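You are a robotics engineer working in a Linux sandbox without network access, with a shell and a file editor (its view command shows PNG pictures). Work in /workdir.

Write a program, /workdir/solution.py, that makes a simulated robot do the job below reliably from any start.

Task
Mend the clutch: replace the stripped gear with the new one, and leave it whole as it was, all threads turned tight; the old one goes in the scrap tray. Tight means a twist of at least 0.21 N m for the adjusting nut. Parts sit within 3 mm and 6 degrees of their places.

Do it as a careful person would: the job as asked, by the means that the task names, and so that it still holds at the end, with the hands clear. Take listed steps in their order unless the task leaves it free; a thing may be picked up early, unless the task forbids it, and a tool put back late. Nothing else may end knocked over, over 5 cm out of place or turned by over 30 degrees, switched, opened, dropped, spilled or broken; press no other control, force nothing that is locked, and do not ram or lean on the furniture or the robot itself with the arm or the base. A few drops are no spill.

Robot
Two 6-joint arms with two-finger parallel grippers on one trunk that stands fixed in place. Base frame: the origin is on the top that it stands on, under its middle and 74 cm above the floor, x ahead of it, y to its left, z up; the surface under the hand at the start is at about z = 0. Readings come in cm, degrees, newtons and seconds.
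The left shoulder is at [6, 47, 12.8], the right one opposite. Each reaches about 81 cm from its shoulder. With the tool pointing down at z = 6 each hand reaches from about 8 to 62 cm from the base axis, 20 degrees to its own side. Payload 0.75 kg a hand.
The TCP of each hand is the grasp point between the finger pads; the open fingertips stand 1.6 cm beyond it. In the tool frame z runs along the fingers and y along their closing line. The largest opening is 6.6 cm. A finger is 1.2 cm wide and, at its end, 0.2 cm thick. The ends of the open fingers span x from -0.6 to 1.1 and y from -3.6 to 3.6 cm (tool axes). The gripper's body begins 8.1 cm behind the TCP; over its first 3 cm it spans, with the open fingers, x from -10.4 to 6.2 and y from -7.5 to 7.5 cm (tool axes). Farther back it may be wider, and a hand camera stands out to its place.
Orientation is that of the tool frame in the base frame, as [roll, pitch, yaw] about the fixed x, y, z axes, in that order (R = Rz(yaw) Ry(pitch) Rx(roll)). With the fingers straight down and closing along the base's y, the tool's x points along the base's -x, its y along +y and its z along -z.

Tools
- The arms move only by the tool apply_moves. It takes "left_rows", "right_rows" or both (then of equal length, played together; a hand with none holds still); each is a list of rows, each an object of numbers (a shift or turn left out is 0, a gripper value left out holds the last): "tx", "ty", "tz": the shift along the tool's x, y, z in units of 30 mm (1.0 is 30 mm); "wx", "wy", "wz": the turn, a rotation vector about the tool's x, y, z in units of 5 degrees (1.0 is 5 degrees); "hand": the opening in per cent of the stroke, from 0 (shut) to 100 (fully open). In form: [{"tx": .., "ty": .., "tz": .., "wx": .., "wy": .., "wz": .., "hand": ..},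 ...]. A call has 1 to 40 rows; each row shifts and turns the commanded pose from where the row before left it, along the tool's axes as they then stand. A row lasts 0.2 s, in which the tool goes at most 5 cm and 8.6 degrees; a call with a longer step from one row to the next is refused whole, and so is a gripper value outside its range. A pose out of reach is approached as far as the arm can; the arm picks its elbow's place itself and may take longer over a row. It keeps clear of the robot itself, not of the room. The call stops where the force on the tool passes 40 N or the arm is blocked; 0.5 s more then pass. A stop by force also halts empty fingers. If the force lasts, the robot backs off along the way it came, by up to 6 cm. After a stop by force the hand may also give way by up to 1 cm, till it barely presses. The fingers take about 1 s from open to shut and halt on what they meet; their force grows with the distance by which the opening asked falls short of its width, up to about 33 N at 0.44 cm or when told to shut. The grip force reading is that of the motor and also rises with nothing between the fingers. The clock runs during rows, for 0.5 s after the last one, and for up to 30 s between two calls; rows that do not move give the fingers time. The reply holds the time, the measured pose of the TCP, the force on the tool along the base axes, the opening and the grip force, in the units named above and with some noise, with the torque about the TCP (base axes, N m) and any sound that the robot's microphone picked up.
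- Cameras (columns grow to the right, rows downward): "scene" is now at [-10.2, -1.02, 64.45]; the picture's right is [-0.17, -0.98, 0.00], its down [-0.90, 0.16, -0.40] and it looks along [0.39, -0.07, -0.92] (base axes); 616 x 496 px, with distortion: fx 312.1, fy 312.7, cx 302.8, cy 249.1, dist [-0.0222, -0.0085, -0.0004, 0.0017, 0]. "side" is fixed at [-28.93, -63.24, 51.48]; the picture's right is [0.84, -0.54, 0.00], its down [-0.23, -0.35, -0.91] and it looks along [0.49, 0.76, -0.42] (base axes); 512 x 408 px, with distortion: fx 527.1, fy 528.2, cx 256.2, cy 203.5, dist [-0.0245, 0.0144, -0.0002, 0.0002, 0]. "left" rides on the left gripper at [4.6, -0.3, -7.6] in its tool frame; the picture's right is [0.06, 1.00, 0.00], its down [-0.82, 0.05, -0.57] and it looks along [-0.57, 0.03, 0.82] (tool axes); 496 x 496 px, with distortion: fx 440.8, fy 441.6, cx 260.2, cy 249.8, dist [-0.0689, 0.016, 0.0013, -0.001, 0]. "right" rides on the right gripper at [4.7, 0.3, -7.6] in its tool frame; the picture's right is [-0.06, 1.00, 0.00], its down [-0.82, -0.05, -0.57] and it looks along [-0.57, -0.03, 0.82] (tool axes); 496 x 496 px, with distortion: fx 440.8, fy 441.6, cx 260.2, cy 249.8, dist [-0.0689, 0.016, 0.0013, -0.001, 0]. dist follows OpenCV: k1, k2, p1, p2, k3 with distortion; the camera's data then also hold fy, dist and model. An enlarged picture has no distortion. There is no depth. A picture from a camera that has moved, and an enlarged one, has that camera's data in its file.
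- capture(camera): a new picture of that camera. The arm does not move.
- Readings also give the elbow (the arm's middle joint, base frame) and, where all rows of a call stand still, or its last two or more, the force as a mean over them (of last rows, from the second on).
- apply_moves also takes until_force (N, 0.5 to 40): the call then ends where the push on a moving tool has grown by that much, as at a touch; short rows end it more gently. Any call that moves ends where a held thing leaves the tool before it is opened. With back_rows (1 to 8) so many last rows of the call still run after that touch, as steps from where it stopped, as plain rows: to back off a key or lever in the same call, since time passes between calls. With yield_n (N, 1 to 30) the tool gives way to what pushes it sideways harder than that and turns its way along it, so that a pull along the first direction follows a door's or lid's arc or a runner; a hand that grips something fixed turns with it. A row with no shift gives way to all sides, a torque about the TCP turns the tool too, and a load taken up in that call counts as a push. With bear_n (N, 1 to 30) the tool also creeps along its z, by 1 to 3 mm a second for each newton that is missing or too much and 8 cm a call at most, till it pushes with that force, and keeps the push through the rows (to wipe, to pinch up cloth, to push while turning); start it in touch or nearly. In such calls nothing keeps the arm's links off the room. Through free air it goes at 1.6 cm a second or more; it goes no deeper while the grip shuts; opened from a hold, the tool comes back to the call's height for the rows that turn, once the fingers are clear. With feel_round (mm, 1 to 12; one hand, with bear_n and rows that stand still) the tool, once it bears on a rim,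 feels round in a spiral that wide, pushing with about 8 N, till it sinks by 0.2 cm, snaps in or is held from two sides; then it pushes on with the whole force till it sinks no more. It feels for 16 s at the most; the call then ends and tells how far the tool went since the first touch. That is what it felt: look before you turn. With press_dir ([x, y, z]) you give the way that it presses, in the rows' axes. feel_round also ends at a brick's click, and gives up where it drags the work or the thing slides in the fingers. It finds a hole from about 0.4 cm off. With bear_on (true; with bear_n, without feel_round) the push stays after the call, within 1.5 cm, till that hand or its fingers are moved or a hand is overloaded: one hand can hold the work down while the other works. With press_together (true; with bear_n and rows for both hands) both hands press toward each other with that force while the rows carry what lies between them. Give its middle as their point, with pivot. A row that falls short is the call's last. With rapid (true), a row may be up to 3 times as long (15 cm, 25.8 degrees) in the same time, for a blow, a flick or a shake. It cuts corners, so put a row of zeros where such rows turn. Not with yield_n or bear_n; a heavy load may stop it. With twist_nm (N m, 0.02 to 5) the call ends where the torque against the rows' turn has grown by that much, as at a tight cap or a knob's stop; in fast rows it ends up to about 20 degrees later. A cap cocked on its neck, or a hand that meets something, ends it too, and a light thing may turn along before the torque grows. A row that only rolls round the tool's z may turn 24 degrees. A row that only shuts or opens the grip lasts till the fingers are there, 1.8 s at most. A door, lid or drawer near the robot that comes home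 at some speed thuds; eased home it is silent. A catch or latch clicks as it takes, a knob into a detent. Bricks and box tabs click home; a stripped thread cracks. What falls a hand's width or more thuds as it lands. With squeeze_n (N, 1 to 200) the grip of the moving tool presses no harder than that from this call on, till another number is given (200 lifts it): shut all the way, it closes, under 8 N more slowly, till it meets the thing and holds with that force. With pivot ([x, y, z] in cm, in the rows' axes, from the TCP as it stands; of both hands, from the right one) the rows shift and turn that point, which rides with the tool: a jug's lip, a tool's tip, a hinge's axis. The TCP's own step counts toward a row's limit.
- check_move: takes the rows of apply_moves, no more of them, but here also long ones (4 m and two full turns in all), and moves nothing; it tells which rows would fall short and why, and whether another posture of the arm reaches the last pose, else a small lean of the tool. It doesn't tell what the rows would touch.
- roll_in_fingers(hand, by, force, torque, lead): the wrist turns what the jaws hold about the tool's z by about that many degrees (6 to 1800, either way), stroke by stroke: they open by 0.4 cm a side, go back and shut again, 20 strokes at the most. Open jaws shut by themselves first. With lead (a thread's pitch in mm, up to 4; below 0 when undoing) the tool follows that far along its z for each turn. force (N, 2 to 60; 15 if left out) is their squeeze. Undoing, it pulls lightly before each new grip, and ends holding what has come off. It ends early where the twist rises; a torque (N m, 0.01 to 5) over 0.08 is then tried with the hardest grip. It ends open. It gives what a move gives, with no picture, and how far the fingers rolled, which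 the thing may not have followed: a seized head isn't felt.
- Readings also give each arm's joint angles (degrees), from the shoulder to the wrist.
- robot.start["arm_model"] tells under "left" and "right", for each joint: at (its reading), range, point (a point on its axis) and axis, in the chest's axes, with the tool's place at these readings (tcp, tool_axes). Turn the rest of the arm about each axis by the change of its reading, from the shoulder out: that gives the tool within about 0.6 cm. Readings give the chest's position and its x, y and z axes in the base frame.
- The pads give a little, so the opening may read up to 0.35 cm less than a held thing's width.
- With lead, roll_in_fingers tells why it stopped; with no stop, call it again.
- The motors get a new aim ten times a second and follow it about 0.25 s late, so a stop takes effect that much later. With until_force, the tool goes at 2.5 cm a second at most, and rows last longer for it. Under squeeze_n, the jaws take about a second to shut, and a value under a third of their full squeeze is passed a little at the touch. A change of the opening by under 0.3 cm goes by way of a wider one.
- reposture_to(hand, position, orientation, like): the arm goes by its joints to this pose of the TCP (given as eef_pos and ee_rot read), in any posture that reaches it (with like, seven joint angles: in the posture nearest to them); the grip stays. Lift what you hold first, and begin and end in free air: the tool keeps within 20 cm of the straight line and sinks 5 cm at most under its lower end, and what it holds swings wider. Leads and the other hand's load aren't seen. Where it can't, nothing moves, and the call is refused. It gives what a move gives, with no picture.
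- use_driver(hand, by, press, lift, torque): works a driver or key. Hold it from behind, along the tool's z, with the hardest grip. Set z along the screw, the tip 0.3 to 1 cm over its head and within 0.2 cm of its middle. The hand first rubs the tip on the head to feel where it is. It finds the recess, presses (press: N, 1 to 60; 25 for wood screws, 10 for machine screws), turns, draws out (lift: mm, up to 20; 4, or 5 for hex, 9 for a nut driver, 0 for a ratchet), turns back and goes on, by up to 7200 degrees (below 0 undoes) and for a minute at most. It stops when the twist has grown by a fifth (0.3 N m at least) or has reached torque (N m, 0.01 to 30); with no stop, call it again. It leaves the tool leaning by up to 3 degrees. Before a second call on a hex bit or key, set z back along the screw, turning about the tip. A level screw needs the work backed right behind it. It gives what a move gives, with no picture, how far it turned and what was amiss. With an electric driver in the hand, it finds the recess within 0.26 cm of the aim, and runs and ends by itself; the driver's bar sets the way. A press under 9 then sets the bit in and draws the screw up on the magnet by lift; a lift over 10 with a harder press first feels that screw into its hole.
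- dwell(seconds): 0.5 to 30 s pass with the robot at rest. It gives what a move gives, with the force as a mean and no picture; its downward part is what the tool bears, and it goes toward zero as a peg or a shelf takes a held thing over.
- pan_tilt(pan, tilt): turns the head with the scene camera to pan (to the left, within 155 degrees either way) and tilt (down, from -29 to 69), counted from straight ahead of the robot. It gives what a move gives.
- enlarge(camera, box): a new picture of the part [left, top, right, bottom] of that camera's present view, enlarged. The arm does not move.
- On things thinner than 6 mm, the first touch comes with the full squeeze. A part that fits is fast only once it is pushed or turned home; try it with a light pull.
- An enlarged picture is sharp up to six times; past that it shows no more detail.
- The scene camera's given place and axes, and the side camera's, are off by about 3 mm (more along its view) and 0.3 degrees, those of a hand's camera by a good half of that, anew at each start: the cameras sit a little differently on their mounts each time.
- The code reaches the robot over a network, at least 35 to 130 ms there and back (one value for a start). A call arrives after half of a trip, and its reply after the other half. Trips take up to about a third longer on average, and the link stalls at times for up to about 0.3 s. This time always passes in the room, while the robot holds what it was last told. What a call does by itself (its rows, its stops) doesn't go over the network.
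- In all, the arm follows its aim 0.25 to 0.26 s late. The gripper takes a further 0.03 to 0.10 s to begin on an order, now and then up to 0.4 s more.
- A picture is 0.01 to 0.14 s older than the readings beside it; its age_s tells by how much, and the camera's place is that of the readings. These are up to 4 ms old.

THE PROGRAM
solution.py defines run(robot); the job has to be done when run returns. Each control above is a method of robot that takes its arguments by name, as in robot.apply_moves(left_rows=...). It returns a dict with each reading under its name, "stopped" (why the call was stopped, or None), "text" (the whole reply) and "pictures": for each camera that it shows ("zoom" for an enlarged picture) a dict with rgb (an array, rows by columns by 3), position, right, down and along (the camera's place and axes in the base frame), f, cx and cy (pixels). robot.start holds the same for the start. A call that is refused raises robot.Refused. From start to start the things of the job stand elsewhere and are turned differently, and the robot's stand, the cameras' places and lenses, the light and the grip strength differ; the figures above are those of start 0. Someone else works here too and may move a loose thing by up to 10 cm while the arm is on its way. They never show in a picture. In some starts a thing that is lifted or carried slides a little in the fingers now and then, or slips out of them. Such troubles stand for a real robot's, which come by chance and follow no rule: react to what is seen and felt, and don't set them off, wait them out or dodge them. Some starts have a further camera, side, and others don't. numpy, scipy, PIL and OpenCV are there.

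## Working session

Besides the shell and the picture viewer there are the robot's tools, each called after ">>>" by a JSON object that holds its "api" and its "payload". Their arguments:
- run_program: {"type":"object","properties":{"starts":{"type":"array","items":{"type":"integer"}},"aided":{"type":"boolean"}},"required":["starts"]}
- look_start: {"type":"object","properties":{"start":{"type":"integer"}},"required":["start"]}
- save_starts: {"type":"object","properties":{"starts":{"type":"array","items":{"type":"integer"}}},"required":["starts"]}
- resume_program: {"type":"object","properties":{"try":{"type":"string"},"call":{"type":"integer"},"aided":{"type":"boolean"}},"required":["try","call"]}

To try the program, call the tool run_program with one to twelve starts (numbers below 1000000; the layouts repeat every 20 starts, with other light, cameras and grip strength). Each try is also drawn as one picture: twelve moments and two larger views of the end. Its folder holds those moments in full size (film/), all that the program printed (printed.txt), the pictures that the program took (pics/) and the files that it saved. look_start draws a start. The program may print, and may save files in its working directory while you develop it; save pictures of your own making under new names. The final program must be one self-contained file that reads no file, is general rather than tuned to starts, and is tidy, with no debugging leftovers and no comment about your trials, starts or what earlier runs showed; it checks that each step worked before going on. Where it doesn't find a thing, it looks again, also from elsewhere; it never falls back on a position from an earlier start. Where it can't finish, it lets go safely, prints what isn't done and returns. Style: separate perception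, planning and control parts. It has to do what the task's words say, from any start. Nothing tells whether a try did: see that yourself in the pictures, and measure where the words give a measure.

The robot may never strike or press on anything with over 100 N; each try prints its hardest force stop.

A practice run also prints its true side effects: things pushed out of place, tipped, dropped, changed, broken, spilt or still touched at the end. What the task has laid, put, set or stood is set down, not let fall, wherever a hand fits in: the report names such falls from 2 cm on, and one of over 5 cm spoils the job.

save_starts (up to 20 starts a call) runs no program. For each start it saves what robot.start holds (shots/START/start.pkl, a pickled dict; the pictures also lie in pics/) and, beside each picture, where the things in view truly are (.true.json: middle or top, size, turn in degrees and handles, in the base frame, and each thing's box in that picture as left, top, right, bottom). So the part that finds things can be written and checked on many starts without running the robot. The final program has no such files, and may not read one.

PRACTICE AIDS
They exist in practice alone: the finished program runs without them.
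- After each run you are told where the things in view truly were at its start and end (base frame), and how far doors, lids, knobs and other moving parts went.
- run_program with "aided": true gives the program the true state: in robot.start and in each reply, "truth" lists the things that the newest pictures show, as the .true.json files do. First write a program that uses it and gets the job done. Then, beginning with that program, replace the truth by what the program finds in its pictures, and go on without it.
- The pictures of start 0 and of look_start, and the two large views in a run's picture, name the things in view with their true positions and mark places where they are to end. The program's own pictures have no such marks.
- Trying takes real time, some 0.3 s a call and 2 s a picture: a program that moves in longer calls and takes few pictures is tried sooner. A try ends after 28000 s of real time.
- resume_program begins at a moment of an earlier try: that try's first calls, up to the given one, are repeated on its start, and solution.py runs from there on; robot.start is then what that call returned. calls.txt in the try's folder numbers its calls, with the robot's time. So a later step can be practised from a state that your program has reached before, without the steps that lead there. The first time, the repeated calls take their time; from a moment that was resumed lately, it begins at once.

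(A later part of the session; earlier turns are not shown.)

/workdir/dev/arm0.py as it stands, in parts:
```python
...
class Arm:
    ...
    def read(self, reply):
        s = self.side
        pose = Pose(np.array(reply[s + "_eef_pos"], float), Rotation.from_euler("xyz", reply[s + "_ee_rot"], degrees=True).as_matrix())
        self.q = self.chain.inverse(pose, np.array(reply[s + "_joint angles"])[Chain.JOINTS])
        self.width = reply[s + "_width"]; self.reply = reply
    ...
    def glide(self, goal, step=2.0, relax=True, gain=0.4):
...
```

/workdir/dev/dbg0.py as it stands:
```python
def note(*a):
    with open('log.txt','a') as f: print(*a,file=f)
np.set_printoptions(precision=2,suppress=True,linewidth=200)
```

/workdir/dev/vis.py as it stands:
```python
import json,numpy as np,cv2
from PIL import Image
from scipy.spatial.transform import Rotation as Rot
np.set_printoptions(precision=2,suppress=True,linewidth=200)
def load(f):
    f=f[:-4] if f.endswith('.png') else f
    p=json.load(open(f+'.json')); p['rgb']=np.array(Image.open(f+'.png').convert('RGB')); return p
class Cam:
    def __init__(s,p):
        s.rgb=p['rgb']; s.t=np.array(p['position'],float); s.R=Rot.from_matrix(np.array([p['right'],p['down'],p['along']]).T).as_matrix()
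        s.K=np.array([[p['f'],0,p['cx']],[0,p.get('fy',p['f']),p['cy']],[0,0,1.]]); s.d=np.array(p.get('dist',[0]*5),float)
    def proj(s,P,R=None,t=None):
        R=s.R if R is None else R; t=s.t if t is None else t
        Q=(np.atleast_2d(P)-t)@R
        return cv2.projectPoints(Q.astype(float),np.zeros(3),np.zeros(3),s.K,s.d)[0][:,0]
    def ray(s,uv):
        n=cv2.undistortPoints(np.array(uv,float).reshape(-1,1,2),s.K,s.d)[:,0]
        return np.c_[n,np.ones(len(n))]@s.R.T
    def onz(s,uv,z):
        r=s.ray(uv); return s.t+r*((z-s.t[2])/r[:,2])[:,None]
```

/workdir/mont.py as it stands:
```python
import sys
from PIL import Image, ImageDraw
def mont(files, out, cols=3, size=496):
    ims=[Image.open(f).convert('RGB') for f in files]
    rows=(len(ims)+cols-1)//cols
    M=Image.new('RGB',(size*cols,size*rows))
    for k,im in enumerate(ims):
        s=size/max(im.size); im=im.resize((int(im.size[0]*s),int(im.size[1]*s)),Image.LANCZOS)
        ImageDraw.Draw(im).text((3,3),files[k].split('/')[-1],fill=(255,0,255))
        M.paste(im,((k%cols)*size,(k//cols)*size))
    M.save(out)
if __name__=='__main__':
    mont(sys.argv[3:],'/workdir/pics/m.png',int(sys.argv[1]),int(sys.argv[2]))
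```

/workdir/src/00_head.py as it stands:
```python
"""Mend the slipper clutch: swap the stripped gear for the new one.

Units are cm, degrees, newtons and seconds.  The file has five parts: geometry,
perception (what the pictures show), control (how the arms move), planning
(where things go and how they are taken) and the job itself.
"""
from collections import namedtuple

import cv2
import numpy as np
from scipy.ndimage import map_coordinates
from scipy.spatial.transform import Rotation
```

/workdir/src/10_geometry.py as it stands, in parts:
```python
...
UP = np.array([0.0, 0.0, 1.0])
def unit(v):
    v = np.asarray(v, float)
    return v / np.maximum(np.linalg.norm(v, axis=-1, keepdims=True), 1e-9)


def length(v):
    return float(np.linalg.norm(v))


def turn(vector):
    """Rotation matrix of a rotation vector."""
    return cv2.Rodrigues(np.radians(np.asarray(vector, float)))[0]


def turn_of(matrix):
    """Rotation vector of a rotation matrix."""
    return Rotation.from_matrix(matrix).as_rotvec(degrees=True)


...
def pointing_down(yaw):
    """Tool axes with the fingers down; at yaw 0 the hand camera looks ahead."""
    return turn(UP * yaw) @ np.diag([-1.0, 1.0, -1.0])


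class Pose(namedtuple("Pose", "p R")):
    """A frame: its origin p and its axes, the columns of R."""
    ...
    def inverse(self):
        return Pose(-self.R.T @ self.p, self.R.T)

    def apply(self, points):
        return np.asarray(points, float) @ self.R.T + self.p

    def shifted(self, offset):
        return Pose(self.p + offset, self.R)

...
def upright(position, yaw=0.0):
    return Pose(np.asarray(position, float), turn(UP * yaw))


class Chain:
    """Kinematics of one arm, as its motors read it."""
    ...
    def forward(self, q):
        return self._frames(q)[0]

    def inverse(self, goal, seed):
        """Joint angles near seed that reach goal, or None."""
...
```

```bash
cd /workdir; cat runs/006_start4/log.txt; cut -c1-50 runs/006_start5/log.txt; tail -1 runs/006_start5/log.txt
```

```text
True [0.28 0.26 0.14 0.12 0.18] creep 0.06 [-0.29  0.06 -1.8   0.55 -0.57  0.33 -0.2   0.66 -0.23  0.15]
True [0.25 0.24 0.13 0.11 0.25] creep 0.06 [-0.35 -0.01 -1.61  0.65 -0.51  0.3  -0.07  0.62 -0.2   0.06]
True [0.13 0.11 0.09 0.08 0.05] creep 0.11 [-0.37 -0.02 -1.61  0.63 -0.43  0.39  0.25  0.57 -0.23  0.03]
True [0.05 0.17 0.17 0.1  0.03] creep 0.09 [-0.42 -0.02 -1.89  0.51 -0.25  0.66  0.21  0.59 -0.25 -0.21]
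True [0.13 0.03 0.02 0.07 0.04] creep 0.04 [-0.33 -0.04 -1.85  0.55 -0.34  0.58  0.26  0.52 -0.24 -0.05]
True [0.11 0.08 0.06 0.09 0.13] creep 0.09 [-0.43 -0.11 -1.86  0.55 -0.33  0.45  0.27  0.53 -0.2  -0.05]
True [0.07 0.12 0.15 0.09 0.07] creep 0.05 [-0.43 -0.12 -1.93  0.51 -0.42  0.44  0.31  0.45 -0.2   0.18]
True [0.18 0.15 0.11 0.05 0.08] creep 0.05 [-0.43 -0.03 -1.8   0.59 -0.39  0.29  0.26  0.38 -0.18  0.09]
True [0.11 0.13 0.06 0.05 0.04] creep 0.04 [-0.44 -0.1  -1.71  0.52 -0.43  0.24  0.35  0.5  -0.03  0.14]
True [0.12 0.19 0.18 0.1  0.15] creep 0.08 [-0.38 -0.14 -1.53  0.71 -0.62  0.1   0.37  0.42  0.03  0.21]
True [0.09 0.03 0.03 0.09 0.06] creep 0.00 [-0.38 -0.15 -1.53  0.72 -0.67  0.11  0.31  0.42  0.01  0.17]
True [0.11 0.07 0.06 0.02 0.06] creep 0.05 [-0.4  -0.17 -1.47  0.68 -0.67  0.19  0.33  0.4  -0.03  0.06]
True [0.17 0.1  0.17 0.16 0.13] creep 0.03 [-0.35 -0.09 -1.61  0.68 -0.53  0.29  0.33  0.49 -0.02  0.09]
True [0.09 0.09 0.03 0.02 0.03] creep 0.02 [-0.37 -0.09 -1.62  0.67 -0.48  0.41  0.28  0.46 -0.13  0.02]
False [0.1  0.11 0.08 0.16 0.08] creep 0.15 [-0.38 -0.11 -1.65  0.64 -0.46  0.42  0.28  0.46 -0.12 -0.03]
False [0.08 0.09 0.13 0.15 0.04] creep 0.06 [-0.33 -0.08 -1.69  0.58 -0.4   0.36  0.3   0.44 -0.12 -0.08]
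False [0.12 0.06 0.04 0.1  0.05] creep 0.11 [-0.29 -0.11 -1.66  0.65 -0.47  0.34  0.3   0.4  -0.08  0.05]
False [0.09 0.06 0.05 0.04 0.02] creep 0.07 [-0.31 -0.11 -1.7   0.64 -0.48  0.35  0.3   0.4  -0.08  0.12]
False [0.15 0.04 0.09 0.03 0.12] creep 0.05 [-0.36 -0.12 -1.63  0.65 -0.47  0.28  0.34  0.37 -0.07  0.12]
False [0.07 0.06 0.18 0.06 0.03] creep 0.10 [-0.33 -0.11 -1.55  0.69 -0.55  0.18  0.25  0.33 -0.12  0.05]
False [0.08 0.05 0.11 0.1  0.06] creep 0.05 [-0.28 -0.05 -1.59  0.68 -0.55  0.28  0.17  0.29 -0.19  0.02]
False [0.13 0.11 0.06 0.08 0.04] creep 0.04 [-0.28 -0.07 -1.67  0.71 -0.56  0.28  0.17  0.37 -0.18  0.15]
False [0.22 0.16 0.04 0.09 0.07] creep 0.22 [-0.32 -0.13 -1.53  0.7  -0.64  0.33  0.17  0.42 -0.17  0.25]
False [0.03 0.03 0.17 0.03 0.12] creep 0.05 [-0.32 -0.15 -1.5   0.61 -0.64  0.42  0.17  0.49 -0.15  0.17]
False [0.1  0.14 0.14 0.06 0.05] creep 0.10 [-0.3  -0.1  -1.51  0.64 -0.6   0.27  0.21  0.38 -0.13  0.18]
False [0.09 0.11 0.13 0.1  0.11] creep 0.15 [-0.29 -0.05 -1.59  0.61 -0.56  0.25  0.25  0.37 -0.08  0.13]
False [0.06 0.09 0.05 0.05 0.1 ] creep 0.09 [-0.4  -0.07 -1.73  0.61 -0.56  0.4   0.25  0.46 -0.33  0.13]
False [0.08 0.16 0.18 0.17 0.18] creep 0.02 [-0.35 -0.12 -1.61  0.62 -0.43  0.27  0.3   0.4  -0.33  0.11]
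True [0.25 0.12 0.11 0.06 0.05] creep 0.05 [-0.23 
True [0.25 0.17 0.22 0.22 0.15] creep 0.05 [-0.27 
True [0.25 0.29 0.18 0.2  0.12] creep 0.02 [-0.38 
True [0.1  0.23 0.16 0.13 0.05] creep 0.03 [-0.36 
True [0.06 0.04 0.1  0.13 0.08] creep 0.08 [-0.31 
True [0.14 0.09 0.11 0.1  0.08] creep 0.02 [-0.41 
True [0.27 0.23 0.1  0.06 0.13] creep 0.01 [-0.39 
True [0.07 0.24 0.09 0.23 0.18] creep 0.01 [-0.38 
True [0.04 0.1  0.06 0.07 0.05] creep 0.04 [-0.33 
True [0.09 0.05 0.06 0.07 0.07] creep 0.06 [-0.3  
True [0.2  0.27 0.12 0.08 0.03] creep 0.01 [-0.33 
True [0.07 0.11 0.09 0.06 0.07] creep 0.09 [-0.33 
True [0.28 0.11 0.11 0.08 0.07] creep 0.02 [-0.44 
True [0.12 0.06 0.04 0.05 0.04] creep 0.01 [-0.39 
False [0.07 0.03 0.   0.05 0.05] creep 0.05 [-0.39
False [0.12 0.12 0.23 0.31 0.27] creep 0.10 [-0.29
False [0.08 0.1  0.07 0.03 0.05] creep 0.02 [-0.28
False [0.04 0.21 0.07 0.02 0.04] creep 0.03 [-0.3 
False [0.07 0.04 0.05 0.09 0.14] creep 0.12 [-0.28
False [0.3  0.06 0.19 0.11 0.1 ] creep 0.05 [-0.39
False [0.29 0.23 0.15 0.11 0.1 ] creep 0.10 [-0.32
False [0.26 0.2  0.11 0.11 0.1 ] creep 0.03 [-0.33
False [0.23 0.19 0.04 0.04 0.19] creep 0.13 [-0.34
False [0.18 0.07 0.07 0.07 0.07] creep 0.02 [-0.38
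False [0.16 0.3  0.03 0.1  0.15] creep 0.15 [-0.42
False [0.22 0.17 0.03 0.05 0.18] creep 0.03 [-0.34
False [0.11 0.1  0.07 0.05 0.14] creep 0.10 [-0.34
False [0.19 0.13 0.08 0.04 0.05] creep 0.02 [-0.4 
False [0.19 0.13 0.08 0.04 0.05] creep 0.02 [-0.4  -0.06 -1.64  0.46 -0.41  0.38  0.32  0.48 -0.16  0.14]
```

```bash
cd /workdir; cat > dev/e5.py <<'EOF'
def run(robot):
    L,R=Arm(robot,'left'),Arm(robot,'right')
    R.glide(Pose(np.array([40,-45,30.]),pointing_down(0)))
    p=robot.start['pictures']['side']
    def zoomat(P,half):
        d=np.array(P)-p['position']; z=d@p['along']
        u=p['cx']+p['f']*(d@p['right'])/z; v=p['cy']+p['f']*(d@p['down'])/z
        robot.enlarge(camera='side',box=[int(a) for a in (u-half,v-half,u+half,v+half)])
    P=np.array([17,14,18.]); d=P-p['position']; a=np.degrees(np.arctan2(d[1],d[0]))
    for yaw in (a,a-90):
        for i in range(2): L.glide(Pose(P,pointing_down(yaw)))
        zoomat(P+[0,0,8],70); zoomat(P+[0,0,2],32); note(L.pose)
        for w in (70,42,20,0):
            r=robot.apply_moves(left_rows=[{'hand':w}]); note(w,r['left_width'],r['left_finger_force']); 
            if yaw==a: robot.capture(camera='left')
        zoomat(P+[0,0,2],32); robot.apply_moves(left_rows=[{'hand':100}])
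EOF
cat src/00_head.py src/10_geometry.py dev/arm0.py dev/dbg0.py dev/e5.py > solution.py
```

```text
(no output)
```

>>> {"api": "run_program", "payload": {"starts": [4]}}

```text
start 4: the program ran to its end; ended at 29 s after 25 calls; force stops 0; side effects: none; picture: runs/007_start4/film.png
truly, at the start (base frame, cm): new gear middle [24.0, 27.2, 2.4], turned -90.0 degrees; friction disc middle [19.5, 2.0, 7.6], turned -90.0 degrees; pressure plate middle [19.5, 2.0, 8.5], turned -90.0 degrees; clutch spring middle [19.5, 2.0, 10.1], turned -90.0 degrees; adjusting nut middle [19.5, 2.0, 11.8], turned -90.0 degrees; stripped gear middle [19.5, 2.0, 6.7], turned -90.0 degrees; scrap tray top [18.2, -22.3, 0.4], turned -105.0 degrees; clutch leaflet middle [44.4, 4.4, 13.3], turned -82.0 degrees; gearbox stand middle [19.5, 2.0, 6.1], turned -90.0 degrees; peg board middle [19.5, 23.0, 1.1], turned -90.0 degrees; scrap tray middle [18.2, -22.3, 1.4], turned -105.0 degrees
truly, at the end (base frame, cm): new gear middle [24.0, 27.2, 2.4], turned -90.0 degrees; friction disc middle [19.5, 2.0, 7.6], turned -90.0 degrees; pressure plate middle [19.5, 2.0, 8.5], turned -90.0 degrees; clutch spring middle [19.5, 2.0, 10.1], turned -90.0 degrees; adjusting nut middle [19.5, 2.0, 11.8], turned -90.0 degrees; stripped gear middle [19.5, 2.0, 6.7], turned -90.0 degrees; scrap tray top [18.2, -22.3, 0.4], turned -105.0 degrees; peg board middle [19.5, 23.0, 1.1], turned -90.0 degrees; gearbox stand middle [19.5, 2.0, 6.1], turned -90.0 degrees; clutch leaflet middle [44.4, 4.4, 13.3], turned -82.0 degrees; scrap tray middle [18.2, -22.3, 1.4], turned -105.0 degrees
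```

```bash
cd /workdir; cat runs/007_start4/log.txt; for f in runs/007_start4/pics/*zoom.json; do cat $f; echo; done | head -2; python3 mont.py 3 560 runs/007_start4/pics/*zoom.png $(ls runs/007_start4/pics/*left.png | sed -n '2p;3p;5p')
```

```text
Pose(p=array([17.04, 14.04, 18.22]), R=array([[-0.53, -0.85,  0.01],
       [-0.85,  0.53, -0.  ],
       [-0.  , -0.01, -1.  ]]))
70 4.59 0.1
42 2.81 0.1
20 1.3 0.0
0 0.0 26.0
Pose(p=array([16.99, 13.99, 18.05]), R=array([[-0.85,  0.53,  0.  ],
       [ 0.53,  0.85,  0.  ],
       [-0.  ,  0.  , -1.  ]]))
70 4.59 0.0
42 2.81 0.0
20 1.3 0.1
0 0.0 25.6
{"position": [-32.18, -64.72, 32.09], "right": [0.8112, -0.5847, 0.0], "down": [-0.1226, -0.1701, -0.9778], "along": [0.5717, 0.7932, -0.2097], "f": 1536.0, "cx": 359.1, "cy": 431.3, "age_s": 0.128}
{"position": [-32.18, -64.72, 32.09], "right": [0.8112, -0.5847, 0.0], "down": [-0.1226, -0.1701, -0.9778], "along": [0.5717, 0.7932, -0.2097], "f": 3367.6, "cx": 481.7, "cy": 483.1, "age_s": 0.098}
```

View /workdir/pics/m.png

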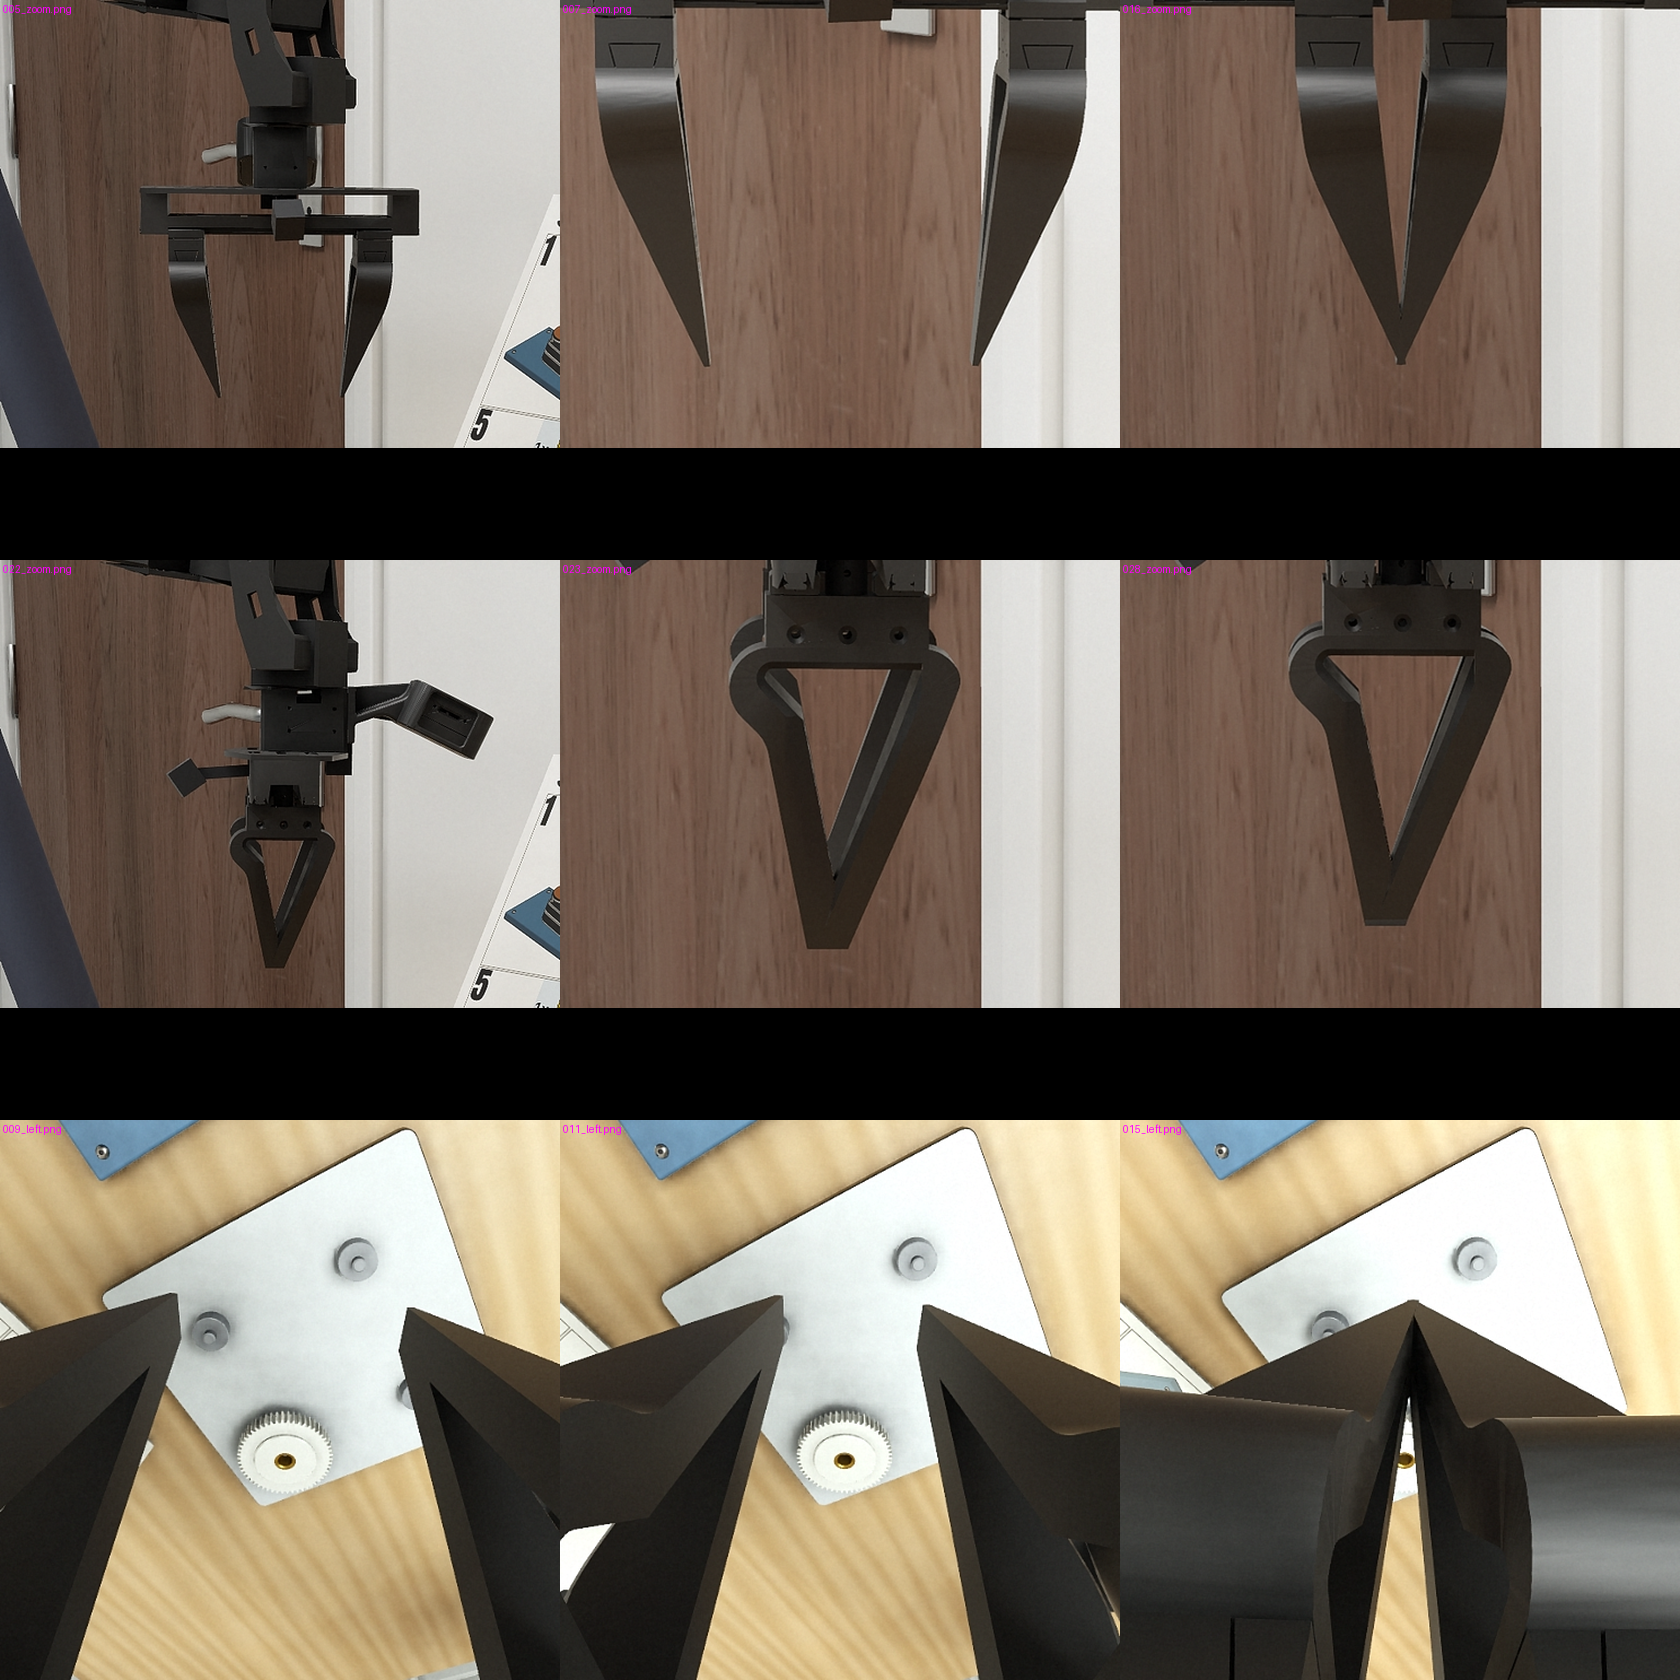

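```bash
cd /workdir
cat > src/20_view.py <<'EOF'
# =============================================================================
# Perception
# =============================================================================

class View:
    """A picture and the place it was taken from."""

    def __init__(self, picture):
        self.rgb = np.asarray(picture["rgb"], np.float32)
        axes = np.array([picture["right"], picture["down"], picture["along"]], float).T
        self.pose = Pose(np.array(picture["position"], float), turn(turn_of(axes)))
        self.focal = np.array([picture["f"], picture.get("fy", picture["f"])], float)
        self.middle = np.array([picture["cx"], picture["cy"]], float) - 0.5
        self.dist = np.array(picture.get("dist", np.zeros(5)), float)
        self.size = np.array(self.rgb.shape[1::-1])
        self.smooth = cv2.GaussianBlur(self.rgb, (0, 0), 0.7)

    def _distort(self, xy):
        k1, k2, p1, p2, k3 = self.dist
        x, y = xy[..., 0], xy[..., 1]
        r2 = np.minimum(x * x + y * y, 2.5)
        gain = 1 + r2 * (k1 + r2 * (k2 + r2 * k3))
        return np.stack([x * gain + 2 * p1 * x * y + p2 * (r2 + 2 * x * x),
                         y * gain + 2 * p2 * x * y + p1 * (r2 + 2 * y * y)], -1)

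    def project(self, points, pose=None):
        pose = pose or self.pose
        local = (np.asarray(points, float) - pose.p) @ pose.R
        xy = local[..., :2] / np.maximum(local[..., 2:], 0.5)
        return self._distort(xy) * self.focal + self.middle

    def rays(self, pixels):
        seen = (np.asarray(pixels, float) - self.middle) / self.focal
        xy = seen.copy()
        for _ in range(8):
            xy += seen - self._distort(xy)
        return unit(np.concatenate([xy, np.ones_like(xy[..., :1])], -1) @ self.pose.R.T)

    def at_height(self, pixels, z):
        """Where the pixels' rays meet the level plane at height z."""
        rays = self.rays(pixels)
        return self.pose.p + rays * (z - self.pose.p[2]) / np.minimum(rays[..., 2:], -1e-3)

    def scale(self, point):
        """Pixels per cm at a point."""
        return self.focal[0] / max((point - self.pose.p) @ self.pose.axis, 0.5)

    def shows(self, pixels, margin=2):
        return np.all((pixels > margin) & (pixels < self.size - 1 - margin), -1)


def sample(image, pixels):
    """Interpolated values of an image at pixels (column, row)."""
    where = [pixels[..., 1], pixels[..., 0]]
    if image.ndim == 2:
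        return map_coordinates(image, where, order=1, mode="nearest")
    return np.stack([sample(image[..., k], pixels) for k in range(image.shape[2])], -1)


def edge_profiles(image, pixels, normals, reach):
    """Offsets along the normals, and the image's slope at each of them."""
    offsets = np.arange(-reach, reach + 0.01, 0.5)
    steps = np.r_[-reach - 1, -reach - 0.5, offsets, offsets[-1] + 0.5, offsets[-1] + 1]
    values = sample(image, pixels[:, None] + normals[:, None] * steps[:, None])
    return offsets, (values[:, 4:] - values[:, :-4]) / 2


def strongest(offsets, slopes):
    """Place and strength of the highest peak in each profile."""
    inner = slopes[:, 1:-1]
    peaks = np.where((inner >= slopes[:, :-2]) & (inner >= slopes[:, 2:]), inner, 0)
    best = peaks.argmax(1)
    a, b, c = (slopes[np.arange(len(best)), best + k] for k in range(3))
    between = np.clip((c - a) / np.maximum(2 * (2 * b - a - c), 1e-9), -1, 1)
    return offsets[best + 1] + 0.5 * between, peaks.max(1)


def normals_of(pixels, ahead):
    """Unit normals, to the left in the picture, of an outline running toward ahead."""
    along = unit(ahead - pixels)
    return np.stack([along[..., 1], -along[..., 0]], -1)


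def solve(residuals, x, prior_mean, prior_info, rounds=4):
    """Robust least squares with a Gaussian prior; gives the fit and its information."""
    x = np.array(x, float)
    info = prior_info
    for _ in range(rounds):
        r = residuals(x)
        jacobian = np.stack([(residuals(x + 1e-3 * e) - r) / 1e-3 for e in np.eye(len(x))], 1)
        step = np.zeros(len(x))
        for _ in range(4):
            left = r + jacobian @ step
            spread = max(1.5, 1.5 * np.median(np.abs(left))) if len(left) else 1.0
            weighted = jacobian.T / (1 + (left / spread) ** 2)
            info = weighted @ jacobian + prior_info
            step = -np.linalg.solve(info, weighted @ r + prior_info @ (x - prior_mean))
        x += step
        if np.abs(step).max() < 0.02:
            break
    return x, info


EOF
cat > dev/a6.py <<'EOF'
import sys,glob,json; sys.path.insert(0,'dev')
from vis import load
for f in ['00_head','10_geometry','20_view']: exec(open(f'src/{f}.py').read())
from scipy.optimize import least_squares
import pickle
def edges(m,w):
    P=[];A=[]
    for s in(-1,1):
        y=w/2+m[8]
        segs=[(np.array([m[0],y+m[2],1.6]),np.array([m[3],m[4],-1]),np.linspace(1.5,0.15,10),-1),
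              (np.array([m[0],y,1.6]),np.array([m[1]-m[0],0,0]),np.linspace(0.2,0.8,8),1),
              (np.array([m[1],y,1.6]),np.array([m[5],m[6],-1]),np.linspace(0.15,2.0,10),1)]
        for o,d,t,sg in segs:
            p=(o+t[:,None]*d)*[1,s,1]+[0,0,m[7]]; P.append(p); A.append(p+d*[1,s,1]*0.01*sg*-s)
    return np.vstack(P),np.vstack(A)
D=[];keys=[]
for i in range(20):
    st=pickle.load(open(f'shots/{i}/start.pkl','rb'))
    for h in('left','right'):
        tool=Pose(np.array(st[h+'_eef_pos']),Rotation.from_euler('xyz',st[h+'_ee_rot'],degrees=True).as_matrix())
        v=View(st['pictures'][h]); M=tool.inverse()@v.pose; keys.append((i,h)); v.pose=M; D.append((len(keys)-1,v,st[h+'_width']))
        if i<3: print(h,M.p,turn_of(M.R))
        if (i,h)==(4,'left'):
            for f,w in zip(sorted(glob.glob('runs/007_start4/pics/*left.png'))[1:4],(4.59,2.81,1.3)):
                v=View(load(f)); v.pose=M; D+=[(len(keys)-1,v,w)]*3
m=np.array([.55,-.5,.12,.2,.5,-.42,.11,0,0]); T=np.zeros((len(keys),3))
for reach in (25,8,3):
    O=[]
    for k,v,w in D:
        P,A=edges(m,w); u=v.project(P-T[k]); n=normals_of(u,v.project(A-T[k]))
        o,sl=edge_profiles(v.smooth.mean(2),u,n,reach); d,g=strongest(o,sl); O.append((n,(n*u).sum(1)+d,g>8))
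    def res(x):
        T=x[9:].reshape(-1,3)
        return np.r_[np.concatenate([((v.project(edges(x,w)[0]-T[k])*n).sum(1)-t)*ok for (k,v,w),(n,t,ok) in zip(D,O)]),x[9:]*1.0,T.mean(0)*50]
    r=least_squares(res,np.r_[m,T.ravel()],loss='soft_l1',f_scale=0.3,max_nfev=12); m=r.x[:9];T=r.x[9:].reshape(-1,3)
    print(m.round(3).tolist(),np.median(np.abs(r.fun)),T.std(0),T[::2].mean(0),np.mean([o[2] for o in O]))
for k,t in zip(keys,T):
    if k[0] in(4,5,7,12): print(k,t)
EOF
time python3 dev/a6.py
```

```text
left [ 4.55 -0.27 -7.55] [-28.16 -26.39  83.68]
right [ 4.58  0.28 -7.55] [-26.93 -28.48  90.27]
left [ 4.69 -0.32 -7.54] [-28.05 -26.46  83.64]
right [ 4.68  0.29 -7.56] [-26.79 -28.54  90.27]
left [ 4.55 -0.23 -7.56] [-28.05 -26.42  83.64]
right [ 4.57  0.28 -7.59] [-26.81 -28.5   90.15]
[0.804, -0.199, 0.189, 0.186, 0.49, -0.287, 0.072, 0.015, 0.005] 0.6628196752018596 [0.09 0.09 0.03] [ 0.    0.01 -0.  ] 0.9930758017492711
[0.821, -0.163, 0.216, 0.182, 0.506, -0.358, 0.1, -0.034, -0.016] 0.1803203256117456 [0.13 0.11 0.13] [ 0.01  0.03 -0.02] 0.9599125364431487
[0.815, -0.162, 0.233, 0.181, 0.51, -0.368, 0.104, -0.027, -0.016] 0.17046218082941778 [0.14 0.11 0.14] [ 0.01  0.03 -0.02] 0.9395043731778425
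(4, 'left') [ 0.17  0.13 -0.04]
(4, 'right') [-0.13  0.22  0.29]
(5, 'left') [ 0.12  0.13 -0.02]
(5, 'right') [-0.17 -0.01  0.05]
(7, 'left') [ 0.15 -0.   -0.28]
(7, 'right') [-0.04  0.14  0.19]
(12, 'left') [ 0.13  0.05 -0.19]
(12, 'right') [ 0.05 -0.    0.1 ]
real	0m21.611s
user	0m24.913s
sys	0m0.280s
```

```bash
cd /workdir; cat > src/22_stand.py <<'EOF'
# ---- colours and blobs ------------------------------------------------------

def blueness(rgb):
    return (rgb[..., 2] - rgb[..., 0]) / (rgb.sum(-1) + 60)


def redness(rgb):
    return (rgb[..., 0] - rgb[..., 1]) / (rgb.sum(-1) + 60)


def blobs(mask, least=6):
    """The connected patches of a mask as pixel lists, largest first."""
    count, labels, stats, _ = cv2.connectedComponentsWithStats(mask.astype(np.uint8))
    order = sorted(range(1, count), key=lambda k: -stats[k, 4])
    return [np.argwhere(labels == k)[:, ::-1].astype(float)
            for k in order[:25] if stats[k, 4] >= least]


def circle(count):
    angles = (np.arange(count) + 0.5) * 2 * np.pi / count
    return np.stack([np.cos(angles), np.sin(angles), 0 * angles], 1)


def footprint(points):
    """Middle, sides (short, long) and heading of the short side of a level rectangle."""
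    corners = cv2.boxPoints(cv2.minAreaRect(points[:, :2].astype(np.float32)))
    short, long = sorted([corners[1] - corners[0], corners[2] - corners[1]], key=length)
    yaw = (np.degrees(np.arctan2(short[1], short[0])) + 90) % 180 - 90
    return np.r_[corners.mean(0), 0.0], np.array([length(short), length(long)]), float(yaw)


# ---- the stand and the fingers: the marks that the arms are calibrated on ----

STAND_SIDES = np.array([10.0, 15.0])
STAND_TOP = 1.4
STAND_SCREWS = np.array([[x, y, 1.52] for x in (-4.0, 4.0) for y in (-6.5, 6.5)])
SCREW_RADIUS = 0.29
SHAFT_TOP = 12.2
NUT_TOP = 12.5


def find_stand(view):
    """The gearbox stand: the blue plate with the red nut over its middle."""
    for pixels in blobs(blueness(view.smooth) > 0.06, 200):
        middle, sides, yaw = footprint(view.at_height(pixels, STAND_TOP / 2))
        if np.abs(sides - STAND_SIDES - 0.4).max() < 1.5:
            return upright(middle, yaw)
    return None


def fit_spot(view, image, centre, radius, pixel):
    """Middle of a round level mark that is darker in image than its ground, or None."""
    rim = view.project(centre + radius * circle(32)) - view.project(centre)
    reach, normals = np.linalg.norm(rim, axis=1), unit(rim)
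    design = np.c_[normals, reach]
    pixel, size = np.array(pixel, float), 1.0
    shares = np.linspace(0.6, 1.45, 35)
    for _ in range(4):
        values = sample(image, pixel + rim[:, None] * (shares * size)[:, None])
        slope = np.maximum(np.gradient(values, axis=1), 0) ** 2 + 1e-12
        found = (slope @ shares) / slope.sum(1) * size * reach
        x, _ = solve(lambda x: (design @ x - found) / 0.2, [0, 0, size],
                     np.array([0, 0, 1.0]), np.diag([0.1, 0.1, 10.0]), rounds=1)
        pixel, size = pixel + x[:2], x[2]
    rise = values[:, -4:].mean(1) - values[:, :4].mean(1)
    scatter = np.percentile(np.abs(design @ x - found), 85)
    clear = np.percentile(rise, 10) > max(6.0, 0.3 * np.median(rise))
    if clear and 0.8 < size < 1.25 and scatter < 0.3 + 0.05 * reach.mean() \
            and view.shows(pixel, 1.5 * reach.max()):
        return pixel
    return None


def spot_response(image, radius):
    """How much darker than all of its surroundings a spot of that radius is."""
    core = cv2.GaussianBlur(image, (0, 0), 0.45 * radius)
    ground = cv2.GaussianBlur(image, (0, 0), 0.25 * radius)
    around = [np.roll(ground, np.rint(1.7 * radius * d[:2]).astype(int), (0, 1)) for d in circle(8)]
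    return np.min(around, 0) - core


def peak_near(response, pixel, reach):
    low = np.clip(np.rint(pixel - reach).astype(int), 0, np.array(response.shape[::-1]) - 1)
    high = np.maximum(np.rint(pixel + reach).astype(int) + 1, low + 1)
    window = response[low[1]:high[1], low[0]:high[0]]
    return low + np.array(np.unravel_index(window.argmax(), window.shape)[::-1], float)


def see_screws(view, stand, shift=(0.0, 0.0), sweep=0):
    """(point, pixel) pairs of the stand's corner screws, sought within sweep pixels."""
    image = view.smooth[..., 2] - view.smooth[..., 0]
    points = stand.apply(STAND_SCREWS)
    pixels = view.project(points) + shift
    response = spot_response(image, SCREW_RADIUS * view.scale(stand.p))
    if sweep:
        near = cv2.dilate(np.maximum(response, 0), np.ones((17, 17), np.uint8))
        steps = np.mgrid[-sweep:sweep + 1:2, -sweep:sweep + 1:2].reshape(2, -1).T
        votes = sample(near, pixels + steps[:, None]).sum(1)
        pixels = pixels + steps[votes > 0.98 * votes.max()].mean(0) if votes.max() > 0 else pixels
    marks = [(point, fit_spot(view, image, point, SCREW_RADIUS, peak_near(response, pixel, 11)))
             for point, pixel in zip(points, pixels) if view.shows(pixel)]
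    return [mark for mark in marks if mark[1] is not None]


def see_nut_bore(view, stand, reach):
    """The (point, pixel) pair of the bore of the nut on the shaft, as a list of one or none."""
    top = stand.p + UP * NUT_TOP
    radius = 0.42 * view.scale(top)
    image = view.smooth[..., 0] - view.smooth[..., 1]
    pixel = peak_near(spot_response(image, radius), view.project(top), reach)
    pixel = fit_spot(view, image, top, 0.42, pixel)
    return [] if pixel is None else [(top, pixel)]


TIP_Z = 1.57
TIP_X = 0.3


def finger_outline(width):
    """Points on the edges of both fingertips, in tool axes, and points just ahead of them."""
    y = width / 2 - 0.016
    edges = [([0.79, y + 0.23, TIP_Z], [0.181, 0.51, -1], np.linspace(0.15, 1.5, 10), -1),
             ([0.79, y, TIP_Z], [-0.977, 0, 0], np.linspace(0.2, 0.8, 8), 1),
             ([-0.187, y, TIP_Z], [-0.368, 0.104, -1], np.linspace(0.15, 2.0, 10), 1)]
    points, ahead = [], []
    for side in (-1, 1):
        for origin, way, spans, sense in edges:
            points.append((origin + np.outer(spans, way)) * [1, side, 1])
            ahead.append((origin + np.outer(spans - 0.01 * sense * side, way)) * [1, side, 1])
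    return np.vstack(points), np.vstack(ahead)


def see_mount_offset(view, mount, width):
    """How far a hand camera sits from its given place, judged by the open fingers; or None."""
    points, ahead = finger_outline(width)
    grey = view.smooth.mean(2)
    offset = np.zeros(3)
    for reach in (26, 8, 3):
        pixels = view.project(points - offset, mount)
        normals = normals_of(pixels, view.project(ahead - offset, mount))
        found, strength = strongest(*edge_profiles(grey, pixels, normals, reach))
        goal = (pixels * normals).sum(1) + found

        def residuals(x):
            return ((view.project(points - x, mount) * normals).sum(1) - goal)[strength > 6] / 0.4

        offset, _ = solve(residuals, offset, np.zeros(3), np.eye(3) / 0.3 ** 2)
    return offset if np.sum(np.abs(residuals(offset)) < 2.5) > 0.7 * len(points) else None


EOF
cat > src/30_calib.py <<'EOF'
# =============================================================================
# Control
# =============================================================================

class Trouble(Exception):
    """A step that could not be done."""


class Calibration:
    """Kalman filter for the gap between where an arm reads and where it is.

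    Its state: six joint offsets, a shift of the arm's foot, and the shift and
    turn of the hand camera on its mount.
    """

    SPREAD = np.array([2.0, 1.0, 1.0, 4.0, 1.5, 2.0, 0.5, 0.5, 0.3, 0.2, 0.2, 0.2, 0.15, 0.15, 0.15])
    DRIFT = np.array([0.02, 0.03, 0.03, 0.08, 0.06, 0.1, 0.01, 0.01, 0.01, 0, 0, 0, 0, 0, 0])

    def __init__(self, chain, mount):
        self.chain, self.given_mount = chain, mount
        self.x = np.zeros(15)
        self.cov = np.diag(self.SPREAD ** 2)

    def tool(self, q, x=None):
        x = self.x if x is None else x
        return self.chain.forward(q + x[:6]).shifted(x[6:9])

    def mount(self, x=None):
        x = self.x if x is None else x
        return Pose(self.given_mount.p + x[9:12], turn(x[12:]) @ self.given_mount.R)

    def joints(self, tool, seed):
        q = self.chain.inverse(tool.shifted(-self.x[6:9]), seed + self.x[:6])
        return None if q is None else q - self.x[:6]

    def set_mount_offset(self, offset):
        self.x[9:12] = offset
        self.cov[9:12], self.cov[:, 9:12] = 0, 0
        self.cov[9:12, 9:12] = np.eye(3) * 0.01 ** 2

    def update(self, view, marks, loosen=1.0):
        """Take in (point, pixel) marks seen by the hand camera; False if they don't fit."""
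        points, pixels = map(np.array, zip(*marks))
        prior = np.linalg.inv(self.cov + np.diag((self.DRIFT * loosen) ** 2))

        def residuals(x):
            camera = self.tool(view.q, x) @ self.mount(x)
            return (view.project(points, camera) - pixels).ravel() / 0.25

        x, info = solve(residuals, self.x, self.x, prior, rounds=8)
        if np.abs(residuals(x)).max() > 5 or (x - self.x) @ prior @ (x - self.x) > 60:
            return False
        self.x, self.cov = x, np.linalg.inv(info)
        return True


EOF
cat > dev/a7.py <<'EOF'
import sys,glob,json,pickle,time; sys.path.insert(0,'dev')
from vis import load
for f in ['00_head','10_geometry','20_view','22_stand','30_calib']: exec(open(f'src/{f}.py').read())
for s,S in ((4,[19.5,2,0]),(5,[19.5,2,0]),(7,[19.5,2,0]),(12,[24.5,7,0])):
    st=pickle.load(open(f'shots/{s}/start.pkl','rb')); stand=find_stand(View(st['pictures']['scene'])); print(s,stand.p-S,turn_of(stand.R))
    for h in('right','left'):
        ch=Chain(st,h); tool=Pose(np.array(st[h+'_eef_pos']),Rotation.from_euler('xyz',st[h+'_ee_rot'],degrees=True).as_matrix())
        M=tool.inverse()@View(st['pictures'][h]).pose; C=Calibration(ch,M); q=ch.zero; first=True; out=[]; offs=[]; t=time.time(); cold=[]
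        for f in sorted(glob.glob(f'runs/005_start{s}/pics/*{h}.png'))[5:]:
            v=View(load(f)); q=v.q=ch.inverse(v.pose@M.inverse(),q)
            o=see_mount_offset(v,M,6.59)
            if o is not None: offs.append(o)
            n=see_nut_bore(v,stand,130); cold.append(len(n+see_screws(v,stand,n[0][1]-v.project(n[0][0]),50)) if n else 0)
            if first: C.set_mount_offset(o)
            v.pose=C.tool(q)@C.mount(); n=see_nut_bore(v,stand,130 if first else 15)
            m=n+see_screws(v,stand,n[0][1]-v.project(n[0][0]) if first and n else 0,50*first); b=C.tool(q)
            ok=bool(m) and C.update(v,m); a=C.tool(q); first=first and not ok
            out.append('%d%s:%.2f/%.1f'%(len(m),'' if ok else '!',length(a.p-b.p),length(turn_of(a.R@b.R.T))))
        print(h,' '.join(out)); print('   ',C.x[:12],len(offs),np.std(offs,0),''.join(map(str,cold)),round(time.time()-t,1))
EOF
python3 dev/a7.py
```

```text
4 [-0.34 -0.21  0.  ] [0.   0.   0.57]
right 5:0.52/2.2 5:0.06/0.1 5:0.02/0.0 5:0.03/0.1 5:0.07/0.1 5:0.04/0.1 5:0.05/0.1 5:0.01/0.0 4:0.03/0.0 4:0.01/0.0 4:0.02/0.0 3:0.01/0.0 4:0.05/0.0 4:0.02/0.1 4:0.01/0.0 4:0.03/0.1 4:0.01/0.0 3:0.04/0.1 3:0.02/0.0 4:0.03/0.0
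    [ 0.47 -0.34  0.52  0.79 -0.82 -1.51  0.32 -0.45  0.06 -0.14  0.21  0.29] 20 [0. 0. 0.] 55555555444354444334 1.0
left 5:0.68/2.3 5:0.02/0.1 5:0.07/0.1 5:0.03/0.1 5:0.06/0.2 5:0.07/0.1 5:0.02/0.1 4:0.02/0.1 4:0.03/0.1 4:0.01/0.1 4:0.03/0.1 4:0.02/0.0 5:0.06/0.1 5:0.02/0.0 4:0.01/0.0 4:0.02/0.0 3:0.01/0.0 4:0.01/0.0 4:0.02/0.0 4:0.03/0.1
    [-1.18 -0.15 -0.19  1.33  0.47  0.77 -0.92 -0.25 -0.15  0.14  0.13 -0.06] 20 [0. 0. 0.] 55555554444455443444 1.0
5 [-0.36 -0.3   0.  ] [0.   0.   0.91]
right 5:0.99/6.5 5:0.14/0.1 5:0.05/0.1 5:0.06/0.1 5:0.01/0.1 4:0.05/0.1 4:0.03/0.0 4:0.07/0.1 2:0.03/0.1 4:0.04/0.1 4:0.01/0.1 3:0.09/0.1 5:0.04/0.2 5:0.04/0.1 5:0.05/0.1 4:0.02/0.1 4:0.04/0.1 4:0.06/0.2 4:0.02/0.0 3:0.04/0.1
    [ 2.55  0.73  0.27 -6.61 -0.8   1.61 -0.1   0.23  0.1  -0.21 -0.02  0.07] 20 [0. 0. 0.] 55555444244255444443 1.0
left 5:0.87/4.0 5:0.04/0.0 5:0.09/0.1 5:0.04/0.1 5:0.07/0.1 5:0.06/0.1 5:0.02/0.0 4:0.03/0.0 4:0.04/0.1 4:0.02/0.1 4:0.02/0.1 4:0.01/0.0 5:0.03/0.1 5:0.04/0.1 4:0.01/0.0 4:0.02/0.0 3:0.02/0.1 3:0.03/0.1 4:0.04/0.2 4:0.02/0.1
    [-2.24 -0.17  0.41  3.95 -0.18 -1.21 -1.2  -0.25  0.1   0.08  0.13  0.01] 20 [0. 0. 0.] 55555554444455443344 1.0
7 [ 0.63 -0.09  0.  ] [ 0.    0.   -0.08]
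right 5:0.76/5.4 5:0.02/0.1 5:0.03/0.1 5:0.03/0.1 5:0.05/0.1 5:0.01/0.1 4:0.04/0.1 4:0.03/0.1 4:0.03/0.1 4:0.01/0.0 3:0.02/0.0 3:0.04/0.0 5:0.03/0.1 3:0.02/0.1 5:0.03/0.1 5:0.03/0.1 4:0.04/0.1 3:0.07/0.1 3:0.04/0.1 3:0.02/0.0
    [-1.4  -0.23 -0.58  5.3  -0.96  0.45  0.16 -0.61 -0.08 -0.06  0.14  0.2 ] 20 [0. 0. 0.] 55555544443253554333 1.0
left 5:0.57/3.5 5:0.05/0.0 5:0.03/0.1 5:0.01/0.0 5:0.04/0.1 5:0.08/0.1 5:0.05/0.1 4:0.05/0.1 4:0.05/0.2 4:0.01/0.0 4:0.01/0.1 4:0.05/0.1 5:0.04/0.1 4:0.05/0.1 4:0.05/0.1 4:0.02/0.1 3:0.02/0.0 3:0.04/0.1 4:0.06/0.1 4:0.01/0.1
    [-0.46 -0.08 -0.52  1.83 -0.44  2.42  0.41  0.15 -0.07  0.12 -0.01 -0.26] 20 [0. 0. 0.] 55555554444454443344 0.9
12 [-0.16 -0.06  0.  ] [ 0.    0.   -0.03]
right 4:0.60/4.3 5:0.21/0.1 5:0.04/0.1 5!:0.00/0.0 5:0.06/0.2 5:0.05/0.1 5:0.08/0.1 4:0.10/0.1 4:0.03/0.1 4:0.01/0.1 3:0.03/0.1 3:0.05/0.0 4:0.02/0.1 4:0.05/0.1 4:0.09/0.2 5:0.09/0.2 3:0.04/0.1 3:0.04/0.1 2:0.04/0.1 3:0.03/0.2
    [-1.3   0.04  0.48  4.54 -1.2  -0.25 -0.31 -0.66  0.58  0.03  0.    0.09] 20 [0. 0. 0.] 45555554443334453323 1.0
left 5:0.79/4.9 5:0.03/0.0 4:0.02/0.0 5:0.02/0.0 5:0.04/0.0 5:0.02/0.0 5:0.01/0.0 4:0.01/0.1 4:0.05/0.1 4:0.02/0.0 4:0.03/0.1 4:0.01/0.0 5:0.05/0.1 5:0.02/0.0 4:0.02/0.0 4:0.01/0.0 3:0.04/0.1 4:0.02/0.1 4:0.04/0.1 4:0.02/0.0
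    [-1.62 -0.12 -0.33  4.55  1.86 -0.4   0.38  0.4  -0.05  0.24 -0.01 -0.58] 20 [0. 0. 0.] 55455554444354443444 1.0
```

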